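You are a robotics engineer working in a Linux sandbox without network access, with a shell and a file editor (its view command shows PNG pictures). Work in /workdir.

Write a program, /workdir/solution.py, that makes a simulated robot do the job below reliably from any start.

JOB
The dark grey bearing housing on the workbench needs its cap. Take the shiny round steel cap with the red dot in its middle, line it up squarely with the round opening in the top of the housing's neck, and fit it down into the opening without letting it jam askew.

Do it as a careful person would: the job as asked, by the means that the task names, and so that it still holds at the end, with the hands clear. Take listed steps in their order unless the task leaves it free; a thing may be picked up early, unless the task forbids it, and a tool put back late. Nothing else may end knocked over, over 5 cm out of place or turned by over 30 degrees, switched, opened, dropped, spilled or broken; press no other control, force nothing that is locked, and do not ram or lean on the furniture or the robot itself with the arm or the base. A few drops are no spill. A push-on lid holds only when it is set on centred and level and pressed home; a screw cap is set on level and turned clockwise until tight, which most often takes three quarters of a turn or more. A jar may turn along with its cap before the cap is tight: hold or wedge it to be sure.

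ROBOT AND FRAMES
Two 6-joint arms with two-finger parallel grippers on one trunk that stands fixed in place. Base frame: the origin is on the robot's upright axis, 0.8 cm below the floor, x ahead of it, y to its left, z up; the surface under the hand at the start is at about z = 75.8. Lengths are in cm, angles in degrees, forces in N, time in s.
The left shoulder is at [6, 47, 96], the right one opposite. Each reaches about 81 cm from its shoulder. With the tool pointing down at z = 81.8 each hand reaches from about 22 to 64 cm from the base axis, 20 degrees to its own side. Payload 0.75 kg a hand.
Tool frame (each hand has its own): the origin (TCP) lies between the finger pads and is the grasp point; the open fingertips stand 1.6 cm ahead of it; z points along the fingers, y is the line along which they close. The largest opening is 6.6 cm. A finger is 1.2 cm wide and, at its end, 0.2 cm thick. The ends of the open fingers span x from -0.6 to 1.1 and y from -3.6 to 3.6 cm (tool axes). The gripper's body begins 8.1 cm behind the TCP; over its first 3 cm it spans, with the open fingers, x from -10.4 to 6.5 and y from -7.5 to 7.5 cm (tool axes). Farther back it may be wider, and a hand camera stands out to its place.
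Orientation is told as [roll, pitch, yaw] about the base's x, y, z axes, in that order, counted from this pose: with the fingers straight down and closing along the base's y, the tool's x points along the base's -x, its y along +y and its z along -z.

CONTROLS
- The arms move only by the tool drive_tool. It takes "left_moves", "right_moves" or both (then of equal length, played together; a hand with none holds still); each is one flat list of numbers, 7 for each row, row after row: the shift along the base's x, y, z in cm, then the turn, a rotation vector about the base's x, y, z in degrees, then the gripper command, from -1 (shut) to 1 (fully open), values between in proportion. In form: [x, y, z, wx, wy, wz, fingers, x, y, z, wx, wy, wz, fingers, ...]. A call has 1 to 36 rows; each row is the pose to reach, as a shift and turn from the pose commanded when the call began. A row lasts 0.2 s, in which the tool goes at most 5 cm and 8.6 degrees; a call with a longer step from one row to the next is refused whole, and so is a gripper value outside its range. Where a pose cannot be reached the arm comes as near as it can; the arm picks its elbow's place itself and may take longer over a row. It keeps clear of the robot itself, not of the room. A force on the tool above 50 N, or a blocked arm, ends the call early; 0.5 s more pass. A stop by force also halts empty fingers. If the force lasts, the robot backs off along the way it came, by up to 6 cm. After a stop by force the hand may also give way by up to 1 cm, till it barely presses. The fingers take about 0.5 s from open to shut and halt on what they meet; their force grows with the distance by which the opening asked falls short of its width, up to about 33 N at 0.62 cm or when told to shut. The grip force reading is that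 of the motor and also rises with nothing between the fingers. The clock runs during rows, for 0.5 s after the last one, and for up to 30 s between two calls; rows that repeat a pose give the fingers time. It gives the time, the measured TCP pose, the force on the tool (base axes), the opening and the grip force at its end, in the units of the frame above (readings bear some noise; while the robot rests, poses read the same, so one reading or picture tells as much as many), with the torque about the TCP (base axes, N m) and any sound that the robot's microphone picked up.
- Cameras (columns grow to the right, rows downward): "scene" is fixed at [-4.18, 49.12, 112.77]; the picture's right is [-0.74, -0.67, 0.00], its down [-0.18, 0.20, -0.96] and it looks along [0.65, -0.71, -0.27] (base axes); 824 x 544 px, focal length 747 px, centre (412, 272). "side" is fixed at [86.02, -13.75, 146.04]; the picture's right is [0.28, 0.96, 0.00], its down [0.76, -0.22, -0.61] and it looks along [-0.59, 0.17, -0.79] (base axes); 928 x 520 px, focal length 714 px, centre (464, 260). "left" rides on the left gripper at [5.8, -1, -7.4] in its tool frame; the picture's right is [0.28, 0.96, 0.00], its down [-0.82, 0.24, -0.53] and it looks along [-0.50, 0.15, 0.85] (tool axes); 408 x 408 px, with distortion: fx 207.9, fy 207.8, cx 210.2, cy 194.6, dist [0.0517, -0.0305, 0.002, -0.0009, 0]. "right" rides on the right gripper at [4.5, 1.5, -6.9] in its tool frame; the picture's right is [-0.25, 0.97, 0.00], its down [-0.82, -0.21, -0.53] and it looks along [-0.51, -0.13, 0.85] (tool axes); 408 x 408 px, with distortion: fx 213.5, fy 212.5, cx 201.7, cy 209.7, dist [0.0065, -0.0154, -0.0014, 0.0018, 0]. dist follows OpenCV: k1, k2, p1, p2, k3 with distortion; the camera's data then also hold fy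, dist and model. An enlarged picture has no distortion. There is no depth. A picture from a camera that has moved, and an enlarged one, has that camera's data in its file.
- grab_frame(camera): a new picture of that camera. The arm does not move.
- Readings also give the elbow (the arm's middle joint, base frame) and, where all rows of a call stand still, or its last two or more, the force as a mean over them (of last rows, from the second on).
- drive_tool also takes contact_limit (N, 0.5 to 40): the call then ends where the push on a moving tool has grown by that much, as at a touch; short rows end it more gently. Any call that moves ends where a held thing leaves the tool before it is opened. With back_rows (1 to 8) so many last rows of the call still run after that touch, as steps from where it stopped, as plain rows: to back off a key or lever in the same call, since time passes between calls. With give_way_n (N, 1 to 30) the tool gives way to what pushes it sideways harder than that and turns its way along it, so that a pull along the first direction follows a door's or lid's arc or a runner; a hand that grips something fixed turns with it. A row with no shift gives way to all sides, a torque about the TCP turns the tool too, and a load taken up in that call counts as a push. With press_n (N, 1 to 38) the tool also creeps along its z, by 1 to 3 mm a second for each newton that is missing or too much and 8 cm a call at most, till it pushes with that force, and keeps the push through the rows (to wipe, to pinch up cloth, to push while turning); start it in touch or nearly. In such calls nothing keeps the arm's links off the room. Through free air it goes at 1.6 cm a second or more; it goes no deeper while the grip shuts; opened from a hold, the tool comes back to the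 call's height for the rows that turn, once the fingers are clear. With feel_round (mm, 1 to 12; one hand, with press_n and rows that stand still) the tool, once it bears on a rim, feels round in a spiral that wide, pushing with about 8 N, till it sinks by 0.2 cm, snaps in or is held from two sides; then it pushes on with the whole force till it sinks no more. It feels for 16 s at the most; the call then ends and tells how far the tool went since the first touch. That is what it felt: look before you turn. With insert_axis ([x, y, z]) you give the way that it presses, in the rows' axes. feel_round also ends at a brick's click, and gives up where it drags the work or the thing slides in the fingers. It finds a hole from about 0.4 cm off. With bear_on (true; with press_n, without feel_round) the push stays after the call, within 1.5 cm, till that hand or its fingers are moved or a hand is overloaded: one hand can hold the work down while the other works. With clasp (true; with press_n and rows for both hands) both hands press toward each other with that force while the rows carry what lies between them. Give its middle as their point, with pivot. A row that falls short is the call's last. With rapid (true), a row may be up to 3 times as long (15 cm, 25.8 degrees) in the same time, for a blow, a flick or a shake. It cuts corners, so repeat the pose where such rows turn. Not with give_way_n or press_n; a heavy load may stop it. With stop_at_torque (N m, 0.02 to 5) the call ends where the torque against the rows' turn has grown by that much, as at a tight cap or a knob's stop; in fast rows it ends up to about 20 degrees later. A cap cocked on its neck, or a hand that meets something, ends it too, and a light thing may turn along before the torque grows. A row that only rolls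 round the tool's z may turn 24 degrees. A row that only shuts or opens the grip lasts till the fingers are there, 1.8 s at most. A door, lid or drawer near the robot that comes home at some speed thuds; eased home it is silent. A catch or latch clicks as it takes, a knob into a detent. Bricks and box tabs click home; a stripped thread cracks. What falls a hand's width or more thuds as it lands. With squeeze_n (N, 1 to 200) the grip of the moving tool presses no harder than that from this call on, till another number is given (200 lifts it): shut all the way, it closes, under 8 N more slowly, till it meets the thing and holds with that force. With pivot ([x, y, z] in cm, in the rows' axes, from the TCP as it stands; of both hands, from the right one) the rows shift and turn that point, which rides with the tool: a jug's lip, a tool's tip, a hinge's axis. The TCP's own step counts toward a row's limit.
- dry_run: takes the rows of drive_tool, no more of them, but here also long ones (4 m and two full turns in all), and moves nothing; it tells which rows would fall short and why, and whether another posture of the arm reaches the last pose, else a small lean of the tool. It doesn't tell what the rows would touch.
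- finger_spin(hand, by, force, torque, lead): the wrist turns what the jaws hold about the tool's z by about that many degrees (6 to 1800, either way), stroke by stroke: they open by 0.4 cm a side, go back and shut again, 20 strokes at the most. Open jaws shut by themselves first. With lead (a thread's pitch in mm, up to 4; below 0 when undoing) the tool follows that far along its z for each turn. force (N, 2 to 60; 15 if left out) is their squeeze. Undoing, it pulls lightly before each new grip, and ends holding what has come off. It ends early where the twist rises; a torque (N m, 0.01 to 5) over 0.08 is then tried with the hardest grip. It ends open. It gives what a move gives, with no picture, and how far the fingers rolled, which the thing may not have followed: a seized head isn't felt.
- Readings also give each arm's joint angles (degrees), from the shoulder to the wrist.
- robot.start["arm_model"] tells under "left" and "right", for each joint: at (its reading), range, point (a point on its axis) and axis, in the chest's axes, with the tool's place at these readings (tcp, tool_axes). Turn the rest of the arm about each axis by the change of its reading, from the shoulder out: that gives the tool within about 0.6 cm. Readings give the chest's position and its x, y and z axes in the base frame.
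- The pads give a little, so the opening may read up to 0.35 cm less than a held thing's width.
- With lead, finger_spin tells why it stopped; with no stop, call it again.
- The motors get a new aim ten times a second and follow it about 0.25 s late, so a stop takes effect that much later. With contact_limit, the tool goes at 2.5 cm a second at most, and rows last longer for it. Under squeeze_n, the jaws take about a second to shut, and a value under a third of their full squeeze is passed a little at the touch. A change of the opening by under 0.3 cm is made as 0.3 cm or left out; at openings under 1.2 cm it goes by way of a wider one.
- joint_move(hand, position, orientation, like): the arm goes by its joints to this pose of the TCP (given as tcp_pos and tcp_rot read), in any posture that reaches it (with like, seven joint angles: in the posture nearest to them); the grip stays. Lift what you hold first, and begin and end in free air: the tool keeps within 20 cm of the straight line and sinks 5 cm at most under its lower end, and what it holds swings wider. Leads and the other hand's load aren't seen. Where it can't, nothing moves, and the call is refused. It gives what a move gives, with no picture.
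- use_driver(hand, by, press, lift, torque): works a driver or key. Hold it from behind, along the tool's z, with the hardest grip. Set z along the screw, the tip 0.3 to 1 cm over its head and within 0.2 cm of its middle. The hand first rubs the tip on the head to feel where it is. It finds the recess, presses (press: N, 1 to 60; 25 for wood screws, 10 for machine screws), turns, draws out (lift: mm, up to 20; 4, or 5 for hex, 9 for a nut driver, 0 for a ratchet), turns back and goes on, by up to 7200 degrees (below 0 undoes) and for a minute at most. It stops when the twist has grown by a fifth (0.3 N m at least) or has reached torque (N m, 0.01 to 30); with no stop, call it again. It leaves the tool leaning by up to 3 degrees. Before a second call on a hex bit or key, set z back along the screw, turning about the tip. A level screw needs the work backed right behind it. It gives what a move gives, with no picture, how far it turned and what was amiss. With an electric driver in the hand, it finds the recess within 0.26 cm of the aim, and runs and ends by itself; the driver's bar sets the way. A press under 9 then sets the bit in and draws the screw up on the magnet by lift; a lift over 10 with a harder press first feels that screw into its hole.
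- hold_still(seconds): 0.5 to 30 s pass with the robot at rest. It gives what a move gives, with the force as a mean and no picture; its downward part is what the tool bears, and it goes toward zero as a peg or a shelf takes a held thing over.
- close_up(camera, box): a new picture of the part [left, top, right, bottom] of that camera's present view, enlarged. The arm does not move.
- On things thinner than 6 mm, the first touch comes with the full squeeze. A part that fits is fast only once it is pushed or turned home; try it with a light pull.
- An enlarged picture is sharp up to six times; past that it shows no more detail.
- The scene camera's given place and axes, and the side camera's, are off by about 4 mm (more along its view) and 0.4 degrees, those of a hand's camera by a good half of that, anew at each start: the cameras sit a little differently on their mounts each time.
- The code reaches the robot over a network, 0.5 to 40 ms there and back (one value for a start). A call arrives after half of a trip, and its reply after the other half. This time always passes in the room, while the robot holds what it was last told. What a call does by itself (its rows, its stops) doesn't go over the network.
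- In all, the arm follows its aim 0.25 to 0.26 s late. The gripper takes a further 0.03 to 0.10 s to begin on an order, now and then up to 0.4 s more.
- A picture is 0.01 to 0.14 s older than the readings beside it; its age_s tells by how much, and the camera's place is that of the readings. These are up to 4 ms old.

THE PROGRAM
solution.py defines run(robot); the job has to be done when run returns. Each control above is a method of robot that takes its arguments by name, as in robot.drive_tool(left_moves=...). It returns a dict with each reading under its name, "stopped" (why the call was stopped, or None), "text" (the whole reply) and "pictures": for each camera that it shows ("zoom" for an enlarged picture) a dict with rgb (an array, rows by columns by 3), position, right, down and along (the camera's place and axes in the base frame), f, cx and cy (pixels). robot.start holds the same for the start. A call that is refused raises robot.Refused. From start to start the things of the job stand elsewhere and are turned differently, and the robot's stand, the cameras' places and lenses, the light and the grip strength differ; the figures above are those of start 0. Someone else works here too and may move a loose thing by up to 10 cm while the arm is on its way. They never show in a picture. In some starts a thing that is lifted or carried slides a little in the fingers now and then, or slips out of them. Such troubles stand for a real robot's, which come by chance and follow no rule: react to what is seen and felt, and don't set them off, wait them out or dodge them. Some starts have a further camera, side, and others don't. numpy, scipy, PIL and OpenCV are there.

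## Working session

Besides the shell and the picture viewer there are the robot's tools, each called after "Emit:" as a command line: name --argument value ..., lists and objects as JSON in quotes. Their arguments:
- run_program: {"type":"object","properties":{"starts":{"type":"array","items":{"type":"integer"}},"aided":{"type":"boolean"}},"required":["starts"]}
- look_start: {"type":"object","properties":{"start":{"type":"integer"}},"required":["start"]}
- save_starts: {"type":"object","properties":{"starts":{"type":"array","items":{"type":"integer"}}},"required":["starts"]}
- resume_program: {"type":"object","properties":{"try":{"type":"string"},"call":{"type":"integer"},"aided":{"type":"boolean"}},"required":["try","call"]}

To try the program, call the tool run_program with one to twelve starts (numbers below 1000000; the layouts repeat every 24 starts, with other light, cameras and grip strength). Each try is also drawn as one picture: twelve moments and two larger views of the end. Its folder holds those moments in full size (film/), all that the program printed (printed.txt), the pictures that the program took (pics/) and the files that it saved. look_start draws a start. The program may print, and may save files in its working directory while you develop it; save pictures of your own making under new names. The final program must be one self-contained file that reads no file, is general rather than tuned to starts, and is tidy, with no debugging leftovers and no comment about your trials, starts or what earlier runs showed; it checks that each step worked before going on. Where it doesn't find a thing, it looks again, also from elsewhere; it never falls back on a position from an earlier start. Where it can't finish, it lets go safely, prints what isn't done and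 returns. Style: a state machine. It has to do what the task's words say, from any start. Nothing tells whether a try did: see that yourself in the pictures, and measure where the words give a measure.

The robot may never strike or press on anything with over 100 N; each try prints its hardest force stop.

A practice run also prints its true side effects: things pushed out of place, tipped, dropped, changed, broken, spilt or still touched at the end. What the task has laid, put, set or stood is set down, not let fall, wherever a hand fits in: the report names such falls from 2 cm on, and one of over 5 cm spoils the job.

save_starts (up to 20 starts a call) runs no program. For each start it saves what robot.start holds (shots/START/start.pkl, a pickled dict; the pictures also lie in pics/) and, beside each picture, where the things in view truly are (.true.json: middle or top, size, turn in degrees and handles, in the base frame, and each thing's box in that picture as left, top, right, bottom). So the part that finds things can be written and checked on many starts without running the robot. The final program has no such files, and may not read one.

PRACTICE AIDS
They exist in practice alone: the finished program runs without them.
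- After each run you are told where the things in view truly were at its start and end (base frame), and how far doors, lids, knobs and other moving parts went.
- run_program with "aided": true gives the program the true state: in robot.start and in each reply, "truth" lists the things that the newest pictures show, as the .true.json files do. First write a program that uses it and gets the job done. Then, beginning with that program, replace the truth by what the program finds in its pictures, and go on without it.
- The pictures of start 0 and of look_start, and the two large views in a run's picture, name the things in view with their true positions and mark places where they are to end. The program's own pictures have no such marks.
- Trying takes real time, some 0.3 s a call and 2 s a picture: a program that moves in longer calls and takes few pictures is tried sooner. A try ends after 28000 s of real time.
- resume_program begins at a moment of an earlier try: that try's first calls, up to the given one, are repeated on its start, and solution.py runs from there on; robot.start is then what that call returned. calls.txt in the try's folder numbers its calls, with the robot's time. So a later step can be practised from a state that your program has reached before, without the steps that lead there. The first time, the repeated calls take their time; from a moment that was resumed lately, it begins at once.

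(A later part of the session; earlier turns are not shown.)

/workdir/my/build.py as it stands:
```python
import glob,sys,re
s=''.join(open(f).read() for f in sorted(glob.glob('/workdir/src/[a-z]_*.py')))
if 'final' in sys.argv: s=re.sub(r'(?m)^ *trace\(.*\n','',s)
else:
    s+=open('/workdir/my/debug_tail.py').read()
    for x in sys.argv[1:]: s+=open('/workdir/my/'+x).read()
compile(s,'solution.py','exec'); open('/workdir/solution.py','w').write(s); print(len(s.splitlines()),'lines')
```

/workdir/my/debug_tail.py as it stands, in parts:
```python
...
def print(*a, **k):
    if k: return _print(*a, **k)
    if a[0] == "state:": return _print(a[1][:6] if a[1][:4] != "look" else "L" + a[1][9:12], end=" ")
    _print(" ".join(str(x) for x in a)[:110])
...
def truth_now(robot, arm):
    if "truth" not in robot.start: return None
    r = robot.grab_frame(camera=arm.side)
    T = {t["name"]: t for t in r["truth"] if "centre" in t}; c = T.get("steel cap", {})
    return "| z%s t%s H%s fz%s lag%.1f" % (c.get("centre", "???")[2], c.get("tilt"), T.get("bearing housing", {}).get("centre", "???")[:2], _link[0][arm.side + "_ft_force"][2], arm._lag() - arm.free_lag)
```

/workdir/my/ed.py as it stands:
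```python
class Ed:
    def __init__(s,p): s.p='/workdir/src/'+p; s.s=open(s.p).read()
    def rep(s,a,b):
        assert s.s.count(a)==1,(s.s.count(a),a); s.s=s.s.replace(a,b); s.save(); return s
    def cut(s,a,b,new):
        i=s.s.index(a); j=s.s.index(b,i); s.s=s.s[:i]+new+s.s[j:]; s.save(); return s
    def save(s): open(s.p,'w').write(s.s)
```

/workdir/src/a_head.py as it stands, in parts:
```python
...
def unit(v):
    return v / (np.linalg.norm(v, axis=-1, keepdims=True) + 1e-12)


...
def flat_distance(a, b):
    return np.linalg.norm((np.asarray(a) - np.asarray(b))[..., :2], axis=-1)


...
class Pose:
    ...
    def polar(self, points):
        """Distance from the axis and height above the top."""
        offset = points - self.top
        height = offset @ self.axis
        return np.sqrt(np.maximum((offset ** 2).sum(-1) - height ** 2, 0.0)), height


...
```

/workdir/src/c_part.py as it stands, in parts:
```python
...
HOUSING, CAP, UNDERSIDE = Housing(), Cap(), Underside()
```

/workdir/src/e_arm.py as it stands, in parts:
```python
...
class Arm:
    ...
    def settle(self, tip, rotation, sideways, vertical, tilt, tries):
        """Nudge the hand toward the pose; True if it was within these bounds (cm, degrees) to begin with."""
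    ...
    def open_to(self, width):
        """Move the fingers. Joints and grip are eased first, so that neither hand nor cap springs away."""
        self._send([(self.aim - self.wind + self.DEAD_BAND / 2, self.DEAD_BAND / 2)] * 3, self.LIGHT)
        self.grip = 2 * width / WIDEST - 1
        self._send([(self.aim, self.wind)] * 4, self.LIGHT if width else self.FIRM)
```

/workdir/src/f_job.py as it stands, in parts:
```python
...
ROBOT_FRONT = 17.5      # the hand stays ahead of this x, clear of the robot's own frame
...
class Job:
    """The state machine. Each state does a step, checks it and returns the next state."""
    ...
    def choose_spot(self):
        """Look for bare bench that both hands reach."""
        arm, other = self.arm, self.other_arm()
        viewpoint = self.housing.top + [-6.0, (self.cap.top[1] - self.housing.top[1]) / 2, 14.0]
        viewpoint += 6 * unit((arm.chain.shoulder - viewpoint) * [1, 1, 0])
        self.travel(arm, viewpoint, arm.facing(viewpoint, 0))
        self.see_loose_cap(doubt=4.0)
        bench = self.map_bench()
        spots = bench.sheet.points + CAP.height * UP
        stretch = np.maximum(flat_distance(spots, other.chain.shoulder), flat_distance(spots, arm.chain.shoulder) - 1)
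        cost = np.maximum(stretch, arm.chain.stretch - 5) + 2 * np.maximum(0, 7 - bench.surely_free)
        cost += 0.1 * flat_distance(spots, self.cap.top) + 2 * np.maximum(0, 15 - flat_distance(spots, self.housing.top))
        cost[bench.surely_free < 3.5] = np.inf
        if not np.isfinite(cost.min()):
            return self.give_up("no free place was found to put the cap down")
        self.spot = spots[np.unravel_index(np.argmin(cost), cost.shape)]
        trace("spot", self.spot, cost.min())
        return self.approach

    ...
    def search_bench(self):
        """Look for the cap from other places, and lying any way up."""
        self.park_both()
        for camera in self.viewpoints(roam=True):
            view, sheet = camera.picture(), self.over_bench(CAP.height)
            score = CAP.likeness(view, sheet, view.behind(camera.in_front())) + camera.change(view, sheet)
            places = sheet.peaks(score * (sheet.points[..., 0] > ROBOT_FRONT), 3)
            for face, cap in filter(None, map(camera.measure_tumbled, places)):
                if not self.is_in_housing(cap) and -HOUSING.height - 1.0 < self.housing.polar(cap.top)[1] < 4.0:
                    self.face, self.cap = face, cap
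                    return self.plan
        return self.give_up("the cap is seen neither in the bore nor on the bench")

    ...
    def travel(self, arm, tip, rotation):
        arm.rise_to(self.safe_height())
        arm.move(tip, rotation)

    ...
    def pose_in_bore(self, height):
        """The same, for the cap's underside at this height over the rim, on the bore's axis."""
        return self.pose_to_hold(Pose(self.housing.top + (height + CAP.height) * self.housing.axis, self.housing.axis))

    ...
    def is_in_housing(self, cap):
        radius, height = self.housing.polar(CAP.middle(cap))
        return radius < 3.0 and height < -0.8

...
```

```bash
cd /workdir; grep -vE "nudge|sink|measure|near|SAVE|BORE" runs/054_start40/log.txt | awk '/STATE stand_up/{n++} n>=2' | cut -c1-140 | grep -vE "tumbled.*s0\.[0-4]" | head -44; echo; grep -A4 "STATE topple" runs/054_start38/log.txt | grep tumbled | cut -c1-140
```

```text
226.5 STATE stand_up 
226.5 TWIST 44.05 -90 1.50 
228.9 move right [24.8  -7.95 86.51] [-0.28  0.16  0.03] [0.69 0.6  0.26] -1.22 
241.0 move right [21.63 -6.26 86.51] [-0.37  0.34 -0.15] [ 1.08 -0.31  1.01] -1.56 
244.9 move right [21.81 -6.33 86.51] [0.06 0.07 0.17] [ 0.11 -0.33 -0.75] -1.29 
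247.3 move right [21.81 -6.33 78.79] [0.13 0.15 0.06] [ 0.54 -0.29 -0.29] -1.16 
247.3 held P([22.31 -6.31 78.82] [ 0.93  -0.364  0.056] s0.88) P([-0.33 -0.   -0.24] [-0.693  0.    -0.721] s0.88) 3.84 #55
258.7 SET P([22.13 -6.67 77.53] [ 0.927 -0.373  0.037] s0.88) [-0.04 -0.19 -0.31] [49.7 42.7 91.7 42.9 70.  48.1] | z77.6 t90 H[33.0, 5.2] f
263.8 move right [21.62 -6.79 86.51] [-0.1  -0.2  -0.72] [-1.33  0.6   0.28] -1.30 
263.8 STATE topple 
264.9 move right [21.51 -6.98 86.51] [ 0.   -0.02  0.08] [ 0.12 -0.27 -0.01] -1.22 
279.4 move right [26.77 -8.54 86.51] [-0.14  0.1   0.1 ] [-1.01  2.02  0.66] -1.14 
279.4 tumbled right underside [21.58 -6.45 77.5 ] [21.73 -6.62 77.5 ] P([22.38 -6.88 77.68] [ 0.932 -0.363 -0.007] s0.87) 125.01 #57
303.9 move right [19.39 -5.72 81.18] [ 0.36 -0.29  0.2 ] [-0.17  0.34 -0.38] -1.01 
307.1 move right [19.39 -5.72 78.88] [ 0.36 -0.29  2.5 ] [-0.17  0.34 -0.38] 2.02 
307.8 INTERRUPTED the hand rests on something 
307.8 STATE recover 
309.4 move right [19.75 -6.01 83.88] [-0.03  0.38 -0.21] [-0.33  0.25  0.  ] 4.35 
309.4 STATE look_for_cap 
310.7 move right [19.72 -5.63 86.51] [ 0.16  0.54 -0.02] [-0.  0.  0.] 4.40 
310.7 STATE survey 
325.2 move right [ 29.97 -29.15 100.  ] [3.19 1.8  1.31] [ 2.88 -2.23 -0.4 ] 5.26 
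325.2 STATE inspect 
331.9 move right [ 29.97 -29.15 100.  ] [ 0.2  -0.57  0.29] [-0.11 -1.23  0.11] 5.59 
335.9 move left [34.64  4.02 86.18] [-0.57  0.32 -1.44] [ 1.26  0.14 -0.42] -1.51 
335.9 STATE search_bench 
342.2 move left [34.03  4.35 86.27] [-0.03 -0.01 -0.39] [ 0.34  0.48 -0.  ] -1.89 
346.2 move left [ 30.01  29.13 100.  ] [ 0.47 -0.33  1.65] [-1.24 -1.02  0.14] 0.10 
346.2 tumbled scene underside [ 24.   -24.    76.77] [ 24.98 -20.86  76.77] P([ 24.06 -17.72  78.34] [0.65  0.001 0.76 ] s0.50) 176.21 #84
346.2 tumbled scene underside [ 24.   -23.25  76.77] [ 24.96 -21.65  76.77] P([ 22.31 -26.95  79.85] [0.65  0.001 0.76 ] s0.51) 334.99 #102
562.6 move left [24.    8.   96.27] [-0.3   0.42 -1.06] [ 1.17  0.2  -0.08] -1.12 
562.6 tumbled left underside [36.25  4.   76.77] [35.96  4.   76.77] P([32.82  5.7  82.62] [-0.855  0.463  0.235] s0.67) 386.19 #108
562.6 STATE plan 
562.6 STATE topple 
600.0 move left [28.42  8.08 86.27] [-0.02 -0.12 -0.21] [-0.76 -0.34 -0.07] -1.31 
600.0 tumbled left underside [33.33  5.42 82.48] [33.3   5.45 82.48] P([33.    5.56 82.15] [-0.934  0.358  0.001] s0.63) 406.06 #110
623.7 move left [31.14  6.28 85.64] [-0.08  0.26  0.06] [ 0.53 -0.16 -0.18] -1.30 
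625.2 move left [31.14  6.28 83.34] [ 0.2  -0.29  0.13] [-0.41 -0.21 -0.17] -1.15 
627.9 move left [34.68  4.92 83.34] [-0.13  0.26 -0.19] [ 0.58  0.24 -0.28] -1.56 
627.9 STATE look_for_cap 
629.3 move left [34.55  5.18 86.27] [ 0.11  0.12 -0.26] [ 0.22 -0.24 -0.1 ] -1.85 
629.3 STATE survey 
629.3 STATE inspect 
638.4 move left [34.63  4.02 86.18] [-0.3  -0.19  0.18] [-0.13  0.83  0.55] -1.59 

84.2 tumbled right underside [30.66 -2.73 77.85] [29.37 -3.39 77.85] P([29.43 -3.49 77.71] [-0.242  0.378  0.894] s0.51) 17.75 #17
152.2 tumbled right cap [28.7  -3.7  77.73] [29.83 -4.27 77.73] P([29.64 -3.85 77.3 ] [ 0.509 -0.86   0.002] s0.74) 51.77 #37
```

```bash
cd /workdir/my && python3 - <<'E'
from ed import Ed
e=Ed('f_job.py')
e.rep('''                if not self.is_in_housing(cap) and -HOUSING.height - 1.0 < self.housing.polar(cap.top)[1] < 4.0:''','''                highest = 4.0 if face is CAP else -2.0      # the neck can look like a plain disc
                if not self.is_in_housing(cap) and -HOUSING.height - 1.0 < self.housing.polar(cap.top)[1] < highest:''')
e.cut('''        cost = np.maximum(stretch, arm.chain.stretch - 5)''','''        cost[bench.surely_free < 3.5]''','''        cramped = (7 - bench.surely_free, 15 - flat_distance(spots, self.housing.top), ROBOT_FRONT + 9 - spots[..., 0])
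        cost = np.maximum(stretch, arm.chain.stretch - 5) + 2 * np.maximum(cramped, 0).sum(0)
        cost += 0.1 * flat_distance(spots, self.cap.top)
''')
E
cat > x_tumble.py <<'E'


_carry = Job.carry; _done = []
def carry(self):
    if _done: return _carry(self)
    _done.append(1)
    rng = np.random.default_rng(int(abs(self.robot.start["left_tcp_pos"][0]) * 1000) + 7)
    arm = self.arm
    way = unit((arm.tip - self.housing.top) * [1, 1, 0])
    off = rng.choice([1.0, 2.0, 3.0, 4.0, 5.0, 6.0, 7.0, 8.0])
    tip, rotation = self.pose_in_bore(3.0)
    tip = tip + off * way
    self.travel(arm, tip, rotation); arm.settle(tip, rotation, 0.3, 0.3, 2, 8)
    arm.open_to(5.0)
    print("DROP at", off, truth_now(self.robot, arm))
    return self.recover
Job.carry = carry
Job.MOST_STEPS = 50
E
cd ..; python3 my/build.py x_tumble.py
```

```text
1507 lines
```

Emit:
run_program --starts '[48,49,50,51,52,53,54,57]' --aided true

```text
start 48: the program ran to its end; ended at 219 s after 214 calls; force stops 0; side effects: none; picture: runs/055_start48/film.png
truly, at the start (base frame, cm): steel cap middle [55.5, -8.8, 76.4], turned 96.0 degrees; bearing housing middle [51.3, 10.2, 79.4], turned 93.0 degrees; bent washer middle [63.2, 25.3, 76.0], turned 144.0 degrees; combination pliers middle [63.7, 5.3, 76.5], turned 100.0 degrees; bent washer's raised half middle [64.3, 24.6, 76.0], turned to 0.0 degrees (shut 0.0, open 30.0)
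truly, at the end (base frame, cm): steel cap middle [51.1, 10.3, 78.0], turned 114.0 degrees; bearing housing bore top [51.2, 10.3, 77.3], turned 93.0 degrees; bearing housing middle [51.2, 10.3, 79.4], turned 93.0 degrees; steel hammer middle [56.3, 35.5, 77.3], turned 92.0 degrees; long screwdriver middle [62.6, -34.3, 76.8], turned 89.0 degrees; bent washer middle [63.2, 25.3, 76.0], turned 144.0 degrees; bent washer's raised half middle [64.3, 24.6, 76.0], turned to 0.0 degrees (shut 0.0, open 30.0)
truly, parts that move: bent washer's raised half turns from 0 (shut) to 30 (open) degrees: 0 at the start, 0 to 0 on the way, 0 at the end; combination pliers handle turns from 0 (shut) to 32 (open) degrees: 0 at the start, 0 to 0 on the way, 0 at the end
survey plan choose approa grasp set_do plan approa Lcap survey plan approa grasp carry DROP at 1.0 | z83.6 t0 H[51.3, 10.2] fz0.5 lag0.2
recove Lcap survey plan choose approa grasp set_do plan approa grasp carry line_u insert releas interrupted: stopped in row 3 (left hand): the held thing left the tool; the commanded pose is now the measure
recove Lcap survey inspec Done: the cap lies level at the bottom of the bore.

start 49: the program ran to its end; ended at 254 s after 176 calls; force stops 0; side effects: none; picture: runs/055_start49/film.png
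truly, at the start (base frame, cm): steel cap middle [43.4, -13.4, 76.4], turned 90.0 degrees; bearing housing bore top [41.3, 5.9, 77.3], turned 88.0 degrees; bearing housing middle [41.3, 5.9, 79.4], turned 88.0 degrees; combination pliers middle [53.7, -0.8, 76.5], turned 94.0 degrees; combination pliers handle middle [55.5, -0.6, 76.5], turned to 0.0 degrees (shut 0.0, open 32.0); bent washer's raised half middle [55.3, 27.5, 76.0], turned to 0.0 degrees (shut 0.0, open 30.0); bent washer middle [55.1, 28.9, 76.0], turned 100.0 degrees; steel hammer middle [47.5, 34.5, 77.2], turned 53.0 degrees; tied copper hank middle [68.8, 15.6, 76.9], turned 78.0 degrees
truly, at the end (base frame, cm): steel cap middle [41.3, 5.9, 78.0], turned -88.0 degrees; bearing housing bore top [41.3, 5.9, 77.3], turned 88.0 degrees; bearing housing middle [41.3, 5.9, 79.4], turned 88.0 degrees; steel hammer middle [47.5, 34.5, 77.2], turned 53.0 degrees; bent washer middle [55.1, 28.9, 76.0], turned 100.0 degrees; bent washer's raised half middle [55.3, 27.5, 76.0], turned to 0.0 degrees (shut 0.0, open 30.0); long screwdriver middle [56.1, -37.9, 76.7], turned 93.0 degrees; combination pliers middle [53.7, -0.8, 76.5], turned 94.0 degrees
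truly, parts that move: combination pliers handle turns from 0 (shut) to 32 (open) degrees: 0 at the start, 0 to 0 on the way, 0 at the end; bent washer's raised half turns from 0 (shut) to 30 (open) degrees: 0 at the start, 0 to 0 on the way, 0 at the end
survey plan approa grasp carry DROP at 4.0 | z76.4 t180 H[41.3, 5.9] fz-0.7 lag-0.0
recove Lcap survey inspec search plan choose approa grasp stand_ topple Lcap survey plan approa grasp carry line_u insert releas inspec Done: the cap lies level at the bottom of the bore.

start 50: the program ran to its end; ended at 415 s after 330 calls; force stops 0; side effects: none; picture: runs/055_start50/film.png
truly, at the start (base frame, cm): steel cap middle [48.2, -8.8, 75.4], turned 88.0 degrees; bearing housing bore top [47.8, 9.4, 76.3], turned 86.0 degrees; bearing housing middle [47.8, 9.4, 78.4], turned 86.0 degrees; combination pliers middle [59.5, 2.9, 75.5], turned 92.0 degrees; combination pliers handle middle [61.3, 3.0, 75.5], turned to 0.0 degrees (shut 0.0, open 32.0)
truly, at the end (base frame, cm): steel cap middle [30.2, -0.2, 75.4], turned 93.0 degrees; bearing housing middle [47.8, 9.4, 78.4], turned 86.0 degrees; steel hammer middle [54.0, 33.6, 76.2], turned 51.0 degrees; long screwdriver middle [58.9, -33.4, 75.8], turned 91.0 degrees
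truly, parts that move: combination pliers handle turns from 0 (shut) to 32 (open) degrees: 0 at the start, 0 to 0 on the way, 0 at the end; bent washer's raised half turns from 0 (shut) to 30 (open) degrees: 0 at the start, 0 to 0 on the way, 0 at the end
survey plan choose approa Lcap survey plan choose approa grasp set_do plan approa grasp carry DROP at 8.0 | z75.4 t180 H[47.8, 9.4] fz-1.1 lag0.0
recove Lcap survey inspec search plan choose approa Lcap survey inspec search plan choose approa grasp stand_ set_do Lcap survey inspec search plan choose approa grasp stand_ set_do Lcap survey inspec search plan choose approa NOT DONE: the cap is not in the housing.

start 51: the program ran to its end; ended at 157 s after 157 calls; force stops 0; side effects: none; picture: runs/055_start51/film.png
truly, at the start (base frame, cm): steel cap middle [47.0, -5.6, 75.1], turned 92.0 degrees; bearing housing bore top [47.4, 14.8, 76.1], turned 89.0 degrees; combination pliers middle [56.6, 4.7, 75.2], turned 82.0 degrees; bearing housing middle [47.4, 14.8, 78.1], turned 89.0 degrees; combination pliers handle middle [58.4, 4.6, 75.2], turned to 0.0 degrees (shut 0.0, open 32.0); long screwdriver middle [56.5, -29.8, 75.5], turned 90.0 degrees
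truly, at the end (base frame, cm): steel cap middle [47.5, 14.8, 76.7], turned 151.0 degrees; bearing housing bore top [47.4, 14.8, 76.1], turned 89.0 degrees; bearing housing middle [47.4, 14.8, 78.1], turned 89.0 degrees; long screwdriver middle [56.5, -29.8, 75.5], turned 90.0 degrees; steel hammer middle [57.0, 38.9, 76.0], turned 102.0 degrees
truly, parts that move: combination pliers handle turns from 0 (shut) to 32 (open) degrees: 0 at the start, 0 to 0 on the way, 0 at the end; bent washer's raised half turns from 0 (shut) to 30 (open) degrees: 0 at the start, 0 to 0 on the way, 0 at the end
survey plan choose approa Lcap survey plan approa grasp carry DROP at 6.0 | z75.1 t0 H[47.4, 14.8] fz0.7 lag0.3
recove Lcap survey plan approa grasp carry line_u insert interrupted: stopped in row 1 (left hand): the held thing left the tool; the commanded pose is now the measure
recove Lcap survey inspec Done: the cap lies level at the bottom of the bore.

start 52: the program ran to its end; ended at 255 s after 270 calls; force stops 0; side effects: none; picture: runs/055_start52/film.png
truly, at the start (base frame, cm): steel cap middle [40.9, -1.8, 76.0], turned 82.0 degrees; bearing housing bore top [40.2, 16.7, 76.9], turned 84.0 degrees; bearing housing middle [40.2, 16.7, 79.0], turned 84.0 degrees; bent washer middle [51.6, 32.1, 75.6], turned 128.0 degrees; bent washer's raised half middle [52.5, 31.0, 75.6], turned to 0.0 degrees (shut 0.0, open 30.0); combination pliers middle [53.3, 10.4, 76.1], turned 91.0 degrees; combination pliers handle middle [55.1, 10.5, 76.1], turned to 0.0 degrees (shut 0.0, open 32.0); tied copper hank middle [61.1, 24.8, 76.6], turned 98.0 degrees; steel hammer middle [57.1, 43.8, 76.8], turned 125.0 degrees; tied copper hank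 middle [64.1, 2.1, 76.9], turned 97.0 degrees; copper scrap tray middle [68.5, -5.1, 78.2], turned 87.0 degrees
truly, at the end (base frame, cm): steel cap middle [40.0, 16.9, 77.6], turned 125.0 degrees; bearing housing bore top [40.1, 16.8, 76.9], turned 84.0 degrees; bearing housing middle [40.1, 16.8, 79.0], turned 84.0 degrees; bent washer middle [51.6, 32.1, 75.6], turned 128.0 degrees; bent washer's raised half middle [52.5, 31.0, 75.6], turned to 0.0 degrees (shut 0.0, open 30.0); long screwdriver middle [48.0, -33.2, 76.4], turned 119.0 degrees; combination pliers middle [53.3, 10.4, 76.1], turned 91.0 degrees; combination pliers handle middle [55.1, 10.5, 76.1], turned to 0.0 degrees (shut 0.0, open 32.0); steel hammer middle [57.1, 43.8, 76.8], turned 125.0 degrees; tied copper hank middle [61.1, 24.8, 76.6], turned 98.0 degrees; scrap scale tare button middle [60.2, -38.7, 77.3], slid to -0.0 (shut 0.0, open 0.2)
truly, parts that move: bent washer's raised half turns from 0 (shut) to 30 (open) degrees: 0 at the start, 0 to 0 on the way, 0 at the end; combination pliers handle turns from 0 (shut) to 32 (open) degrees: 0 at the start, 0 to 0 on the way, 0 at the end; scrap scale tare button slides from 0 (shut) to 2 (open) mm: -0 at the start, -0 to -0 on the way, -0 at the end
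survey plan approa grasp carry DROP at 5.0 | z76.0 t0 H[40.2, 16.8] fz-3.8 lag0.1
recove Lcap survey plan choose approa grasp set_do plan approa grasp carry line_u insert line_u insert recove carry line_u insert releas inspec Done: the cap lies level at the bottom of the bore.

start 53: the program ran to its end; ended at 242 s after 256 calls; force stops 0; side effects: none; picture: runs/055_start53/film.png
truly, at the start (base frame, cm): steel cap middle [38.1, -8.9, 76.1], turned 96.0 degrees; bearing housing bore top [33.9, 11.4, 77.1], turned 88.0 degrees; bearing housing middle [33.9, 11.4, 79.1], turned 88.0 degrees; combination pliers middle [45.2, 2.1, 76.3], turned 88.0 degrees; combination pliers handle middle [47.0, 2.1, 76.3], turned to 0.0 degrees (shut 0.0, open 32.0); tied copper hank middle [58.8, -2.3, 76.9], turned 104.0 degrees; bent washer's raised half middle [51.3, 28.8, 75.8], turned to 0.0 degrees (shut 0.0, open 30.0); copper scrap tray middle [63.9, -8.6, 78.4], turned 94.0 degrees; bent washer middle [52.3, 29.8, 75.8], turned 48.0 degrees; steel hammer middle [36.9, 34.5, 77.0], turned 70.0 degrees; long screwdriver middle [44.7, -33.6, 76.5], turned 109.0 degrees; tied copper hank middle [61.2, 17.5, 76.6], turned 148.0 degrees; tied copper hank middle [68.1, -16.0, 76.9], turned 169.0 degrees
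truly, at the end (base frame, cm): steel cap middle [33.8, 11.5, 77.7], turned -155.0 degrees; bearing housing bore top [33.9, 11.4, 77.1], turned 88.0 degrees; steel hammer middle [36.9, 34.5, 77.0], turned 70.0 degrees; bearing housing middle [33.9, 11.4, 79.1], turned 88.0 degrees; long screwdriver middle [44.7, -33.6, 76.5], turned 109.0 degrees; bent washer's raised half middle [51.3, 28.8, 75.8], turned to 0.0 degrees (shut 0.0, open 30.0); bent washer middle [52.3, 29.8, 75.8], turned 48.0 degrees; scrap scale tare button middle [57.0, -42.5, 77.5], slid to -0.0 (shut 0.0, open 0.2); combination pliers middle [45.2, 2.1, 76.3], turned 88.0 degrees; combination pliers handle middle [47.0, 2.1, 76.3], turned to 0.0 degrees (shut 0.0, open 32.0); tied copper hank middle [61.2, 17.5, 76.6], turned 148.0 degrees
truly, parts that move: combination pliers handle turns from 0 (shut) to 32 (open) degrees: 0 at the start, 0 to 0 on the way, 0 at the end; bent washer's raised half turns from 0 (shut) to 30 (open) degrees: 0 at the start, 0 to 0 on the way, 0 at the end; scrap scale tare button slides from 0 (shut) to 2 (open) mm: -0 at the start, -0 to -0 on the way, -0 at the end
survey plan choose approa grasp set_do plan approa Lcap survey plan approa grasp carry DROP at 4.0 | z76.1 t0 H[33.9, 11.4] fz-1.5 lag0.1
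recove Lcap survey plan approa grasp carry line_u insert recove carry line_u insert releas inspec Done: the cap lies level at the bottom of the bore.

start 54: the program ran to its end; ended at 195 s after 186 calls; force stops 0; side effects: none; picture: runs/055_start54/film.png
truly, at the start (base frame, cm): steel cap middle [54.0, -11.4, 75.3], turned 95.0 degrees; bearing housing middle [48.4, 9.0, 78.3], turned 95.0 degrees; combination pliers middle [61.8, 0.1, 75.4], turned 82.0 degrees; combination pliers handle middle [63.5, 0.0, 75.4], turned to 0.0 degrees (shut 0.0, open 32.0); bent washer's raised half middle [61.2, 25.6, 75.0], turned to 0.0 degrees (shut 0.0, open 30.0); bent washer middle [61.2, 27.0, 75.0], turned 91.0 degrees
truly, at the end (base frame, cm): steel cap middle [48.3, 9.0, 76.9], turned 152.0 degrees; bearing housing bore top [48.3, 9.0, 76.3], turned 96.0 degrees; steel hammer middle [58.1, 38.4, 76.3], turned 137.0 degrees; bearing housing middle [48.3, 9.0, 78.3], turned 96.0 degrees; bent washer middle [61.2, 27.0, 75.0], turned 91.0 degrees; bent washer's raised half middle [61.2, 25.6, 75.0], turned to 0.0 degrees (shut 0.0, open 30.0)
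truly, parts that move: combination pliers handle turns from 0 (shut) to 32 (open) degrees: 0 at the start, 0 to 0 on the way, 0 at the end; bent washer's raised half turns from 0 (shut) to 30 (open) degrees: 0 at the start, 0 to 0 on the way, 0 at the end
survey plan choose approa grasp set_do plan approa grasp carry DROP at 7.0 | z75.3 t0 H[48.4, 9.0] fz-0.2 lag0.1
recove Lcap survey plan approa grasp carry line_u insert line_u insert releas inspec Done: the cap lies level at the bottom of the bore.

start 57: the program ran to its end; ended at 493 s after 457 calls; force stops 0; side effects: none; picture: runs/055_start57/film.png
truly, at the start (base frame, cm): steel cap middle [45.4, -16.7, 76.3], turned 92.0 degrees; bearing housing middle [44.1, 3.7, 79.3], turned 86.0 degrees; combination pliers middle [56.2, -2.3, 76.4], turned 95.0 degrees; combination pliers handle middle [58.0, -2.0, 76.4], turned to 0.0 degrees (shut 0.0, open 32.0); long screwdriver middle [53.3, -45.6, 76.7], turned 99.0 degrees; bent washer's raised half middle [62.3, 24.3, 75.9], turned to 0.0 degrees (shut 0.0, open 30.0); bent washer middle [62.2, 25.7, 75.9], turned 95.0 degrees; tied copper hank middle [68.1, -10.3, 77.1], turned 101.0 degrees; copper scrap tray middle [73.2, -17.2, 78.6], turned 91.0 degrees; steel hammer middle [53.7, 29.0, 77.2], turned 49.0 degrees
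truly, at the end (base frame, cm): steel cap middle [44.1, 3.8, 77.9], turned -113.0 degrees; bearing housing bore top [44.0, 3.9, 77.2], turned 86.0 degrees; bearing housing middle [44.0, 3.9, 79.3], turned 86.0 degrees; steel hammer middle [53.7, 29.0, 77.2], turned 49.0 degrees; bent washer middle [62.2, 25.7, 75.9], turned 95.0 degrees; bent washer's raised half middle [62.3, 24.3, 75.9], turned to 0.0 degrees (shut 0.0, open 30.0); long screwdriver middle [53.3, -45.6, 76.7], turned 99.0 degrees
truly, parts that move: combination pliers handle turns from 0 (shut) to 32 (open) degrees: 0 at the start, 0 to 0 on the way, 0 at the end; bent washer's raised half turns from 0 (shut) to 30 (open) degrees: 0 at the start, 0 to 0 on the way, 0 at the end
survey plan approa Lcap survey plan approa grasp carry DROP at 3.0 | z? tNone H?? fz0.6 lag-0.3
recove Lcap survey inspec search plan choose approa grasp stand_ topple Lcap survey plan approa grasp carry line_u insert line_u insert recove carry line_u insert line_u insert releas inspec Done: the cap lies level at the bottom of the bore.
```

```bash
cd /workdir && wc -l src/*.py && cat my/build.py && cat src/a_head.py src/b_view.py
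```

```text
   83 src/a_head.py
  108 src/b_view.py
  190 src/c_part.py
   52 src/d_fingers.py
  359 src/e_arm.py
  659 src/f_job.py
 1451 total
import glob,sys,re
s=''.join(open(f).read() for f in sorted(glob.glob('/workdir/src/[a-z]_*.py')))
if 'final' in sys.argv: s=re.sub(r'(?m)^ *trace\(.*\n','',s)
else:
    s+=open('/workdir/my/debug_tail.py').read()
    for x in sys.argv[1:]: s+=open('/workdir/my/'+x).read()
compile(s,'solution.py','exec'); open('/workdir/solution.py','w').write(s); print(len(s.splitlines()),'lines')
"""Fit the steel cap into the bore of the bearing housing.

Both parts are bodies of revolution, so their poses are found by fitting their
circular edges in the pictures. Near the work, the hand's camera sees the
fingertips, the cap and the bore at once, and the arm is steered by what lies
between them, not by its own readings. Lengths are in cm.
"""
import itertools
from dataclasses import dataclass
from functools import cached_property

import cv2
import numpy as np
from scipy import ndimage
from scipy.spatial.transform import Rotation

UP = np.array([0.0, 0.0, 1.0])
TOOL_DOWN = np.diag([-1.0, 1.0, -1.0])
BENCH_ABOUT = 75.8          # rough bench height, to begin a search with


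# ---------------------------------------------------------------- geometry

def unit(v):
    return v / (np.linalg.norm(v, axis=-1, keepdims=True) + 1e-12)


def turn(rotvec):
    return Rotation.from_rotvec(rotvec).as_matrix()


def rotvec_of(matrix):
    return Rotation.from_matrix(matrix).as_rotvec()


def swing(a, b):
    """The shortest rotation vector that takes direction a to direction b."""
    cross = np.cross(a, b)
    return unit(cross) * np.arctan2(np.linalg.norm(cross), a @ b)


def degrees_between(a, b):
    return float(np.degrees(np.linalg.norm(swing(a, b))))


def across(axis):
    """Two unit vectors square to the axis and to each other."""
    first = unit(np.cross(axis, [0.0, 1.0, 0.0] if abs(axis[1]) < 0.9 else UP))
    return first, np.cross(axis, first)


def spokes_round(axis, count):
    """Unit vectors evenly spread round the axis."""
    first, second = across(axis)
    angle = (np.arange(count)[:, None] + 0.5) * 2 * np.pi / count
    return np.cos(angle) * first + np.sin(angle) * second


def flat_distance(a, b):
    return np.linalg.norm((np.asarray(a) - np.asarray(b))[..., :2], axis=-1)


@dataclass
class Pose:
    """A round part: the middle of its top, its axis, and how well it was seen."""
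    top: np.ndarray
    axis: np.ndarray
    support: float = 0.0

    def moved(self, rotation, origin_from, origin_to):
        return Pose(origin_to + rotation @ (self.top - origin_from), rotation @ self.axis, self.support)

    def polar(self, points):
        """Distance from the axis and height above the top."""
        offset = points - self.top
        height = offset @ self.axis
        return np.sqrt(np.maximum((offset ** 2).sum(-1) - height ** 2, 0.0)), height


def best_of(poses):
    return max(poses, key=lambda pose: pose.support)


# ---------------------------------------------------------------- pictures

class View:
    """A picture with its camera."""

    def __init__(self, picture):
        self.rgb = np.asarray(picture["rgb"], np.float32)[..., :3]
        self.size = np.array(self.rgb.shape[1::-1])
        self.eye = np.array(picture["position"], float)
        self.axes = Rotation.from_matrix([picture["right"], picture["down"], picture["along"]]).as_matrix()
        self.focal = np.array([picture["f"], picture.get("fy", picture["f"])], float)
        self.middle = np.array([picture["cx"], picture["cy"]], float) - 0.5
        self.dist = np.array(picture.get("dist", np.zeros(5)), float)
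        self._smooth = {}

    def depth(self, points):
        return (points - self.eye) @ self.axes[2]

    def pixels_per_cm(self, point):
        return self.focal[0] / max(self.depth(point), 1.0)

    def project(self, points):
        local = (points - self.eye) @ self.axes.T
        xy = local[..., :2] / np.maximum(local[..., 2:], 0.05)
        if self.dist.any():
            k1, k2, p1, p2, k3 = self.dist
            x, y = np.moveaxis(np.clip(xy, -3.0, 3.0), -1, 0)
            r2 = np.minimum(x * x + y * y, 2.5)
            gain = 1 + r2 * (k1 + r2 * (k2 + r2 * k3))
            xy = np.stack([x * gain + 2 * p1 * x * y + p2 * (r2 + 2 * x * x),
                           y * gain + 2 * p2 * x * y + p1 * (r2 + 2 * y * y)], -1)
        return xy * self.focal + self.middle

    def shows(self, pixels, margin=2.0):
        return ((pixels >= margin) & (pixels <= self.size - 1 - margin)).all(-1)

    def behind(self, bodies):
        """A function that tells which points are covered by these convex bodies (arrays of corners)."""
        mask = np.zeros(self.rgb.shape[:2], np.uint8)
        for corners in bodies:
            cv2.fillConvexPoly(mask, cv2.convexHull(np.round(self.project(corners)).astype(np.int32)), 1)

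        def hidden(points):
            u, v = np.moveaxis(np.clip(np.round(self.project(points)), 0, self.size - 1).astype(int), -1, 0)
            return mask[v, u] > 0
        return hidden

    def smooth(self, sigma):
        """The blurred picture on a scale that evens out contrast between dark and bright."""
        sigma = round(2 * sigma) / 2
        if sigma not in self._smooth:
            self._smooth[sigma] = cv2.GaussianBlur(np.log(self.rgb + 60.0), (0, 0), sigma)
        return self._smooth[sigma]

    @cached_property
    def warmth(self):
        """Red over green: near zero on steel and grey paint, high on wood and on the dot."""
        rgb = cv2.GaussianBlur(self.rgb, (0, 0), 0.7)
        return (rgb[..., 0] - rgb[..., 1]) / (rgb[..., 0] + rgb[..., 1] + 30.0)


def sample(image, pixels):
    """Bilinear values of the image at an array of pixels of shape (rows, columns, 2)."""
    return cv2.remap(image, pixels.astype(np.float32), None, cv2.INTER_LINEAR, borderMode=cv2.BORDER_REPLICATE)


def outline_in(view, points, tangents):
    """Pixels of edge points, and the edges' normals in the picture."""
    pixels = view.project(points)
    along = unit(view.project(points + 0.01 * tangents) - pixels)
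    return pixels, np.stack([along[..., 1], -along[..., 0]], -1)


def nearest_edges(view, pixels, normals, reach):
    """For each pixel, the signed distance along its normal to the likeliest edge, and a weight."""
    sigma = max(1.0, reach / 5)
    steps = np.linspace(-reach - 1, reach + 1, 2 * int(min(2 * reach, 14)) + 5)
    step = steps[1] - steps[0]
    line = pixels[:, None] + steps[None, :, None] * normals[:, None]
    side = 1.5 * sigma * np.stack([-normals[:, 1], normals[:, 0]], -1)[:, None]
    lanes = [sample(view.smooth(sigma), line + k * side) for k in (-1, 0, 1)]
    slope = np.gradient(sum(lanes) / 3, step, axis=1) * sigma
    strength = np.linalg.norm(slope, axis=-1)
    skew = np.linalg.norm(lanes[2] - lanes[0], axis=-1)[:, 1:-1] / 3
    before, peak, after = strength[:, :-2], strength[:, 1:-1], strength[:, 2:]
    is_edge = (peak >= before) & (peak > after) & (peak > 0.012) & (peak > 2 * skew)
    offset = steps[1:-1] + 0.5 * step * (before - after) / np.minimum(before - 2 * peak + after, -1e-9) * is_edge
    weight = is_edge * peak / (peak + 0.03)
    best = np.argmax(weight * np.exp(-(offset / reach) ** 2), axis=1)
    rows = np.arange(len(pixels))
    return offset[rows, best], weight[rows, best]


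def robust_step(design, offset, weight, scale, prior, prior_offset):
    """Least squares for design @ x = offset without the outliers, held by prior * (x - prior_offset) = 0."""
    x = np.zeros(design.shape[1])
    for spread in (2 * scale, scale, scale):
        w = weight / (1 + ((offset - design @ x) / spread) ** 2) ** 2 / scale ** 2
        x = np.linalg.solve(design.T @ (design * w[:, None]) + np.diag(prior ** 2),
                            design.T @ (w * offset) + prior ** 2 * prior_offset)
    return x


def edge_gradients(view, points, pixels, normals):
    """How far each edge moves along its normal, in pixels, per cm that its point moves."""
    return np.stack([((view.project(points + 0.01 * e) - pixels) * normals).sum(-1) for e in np.eye(3)], -1) / 0.01
```

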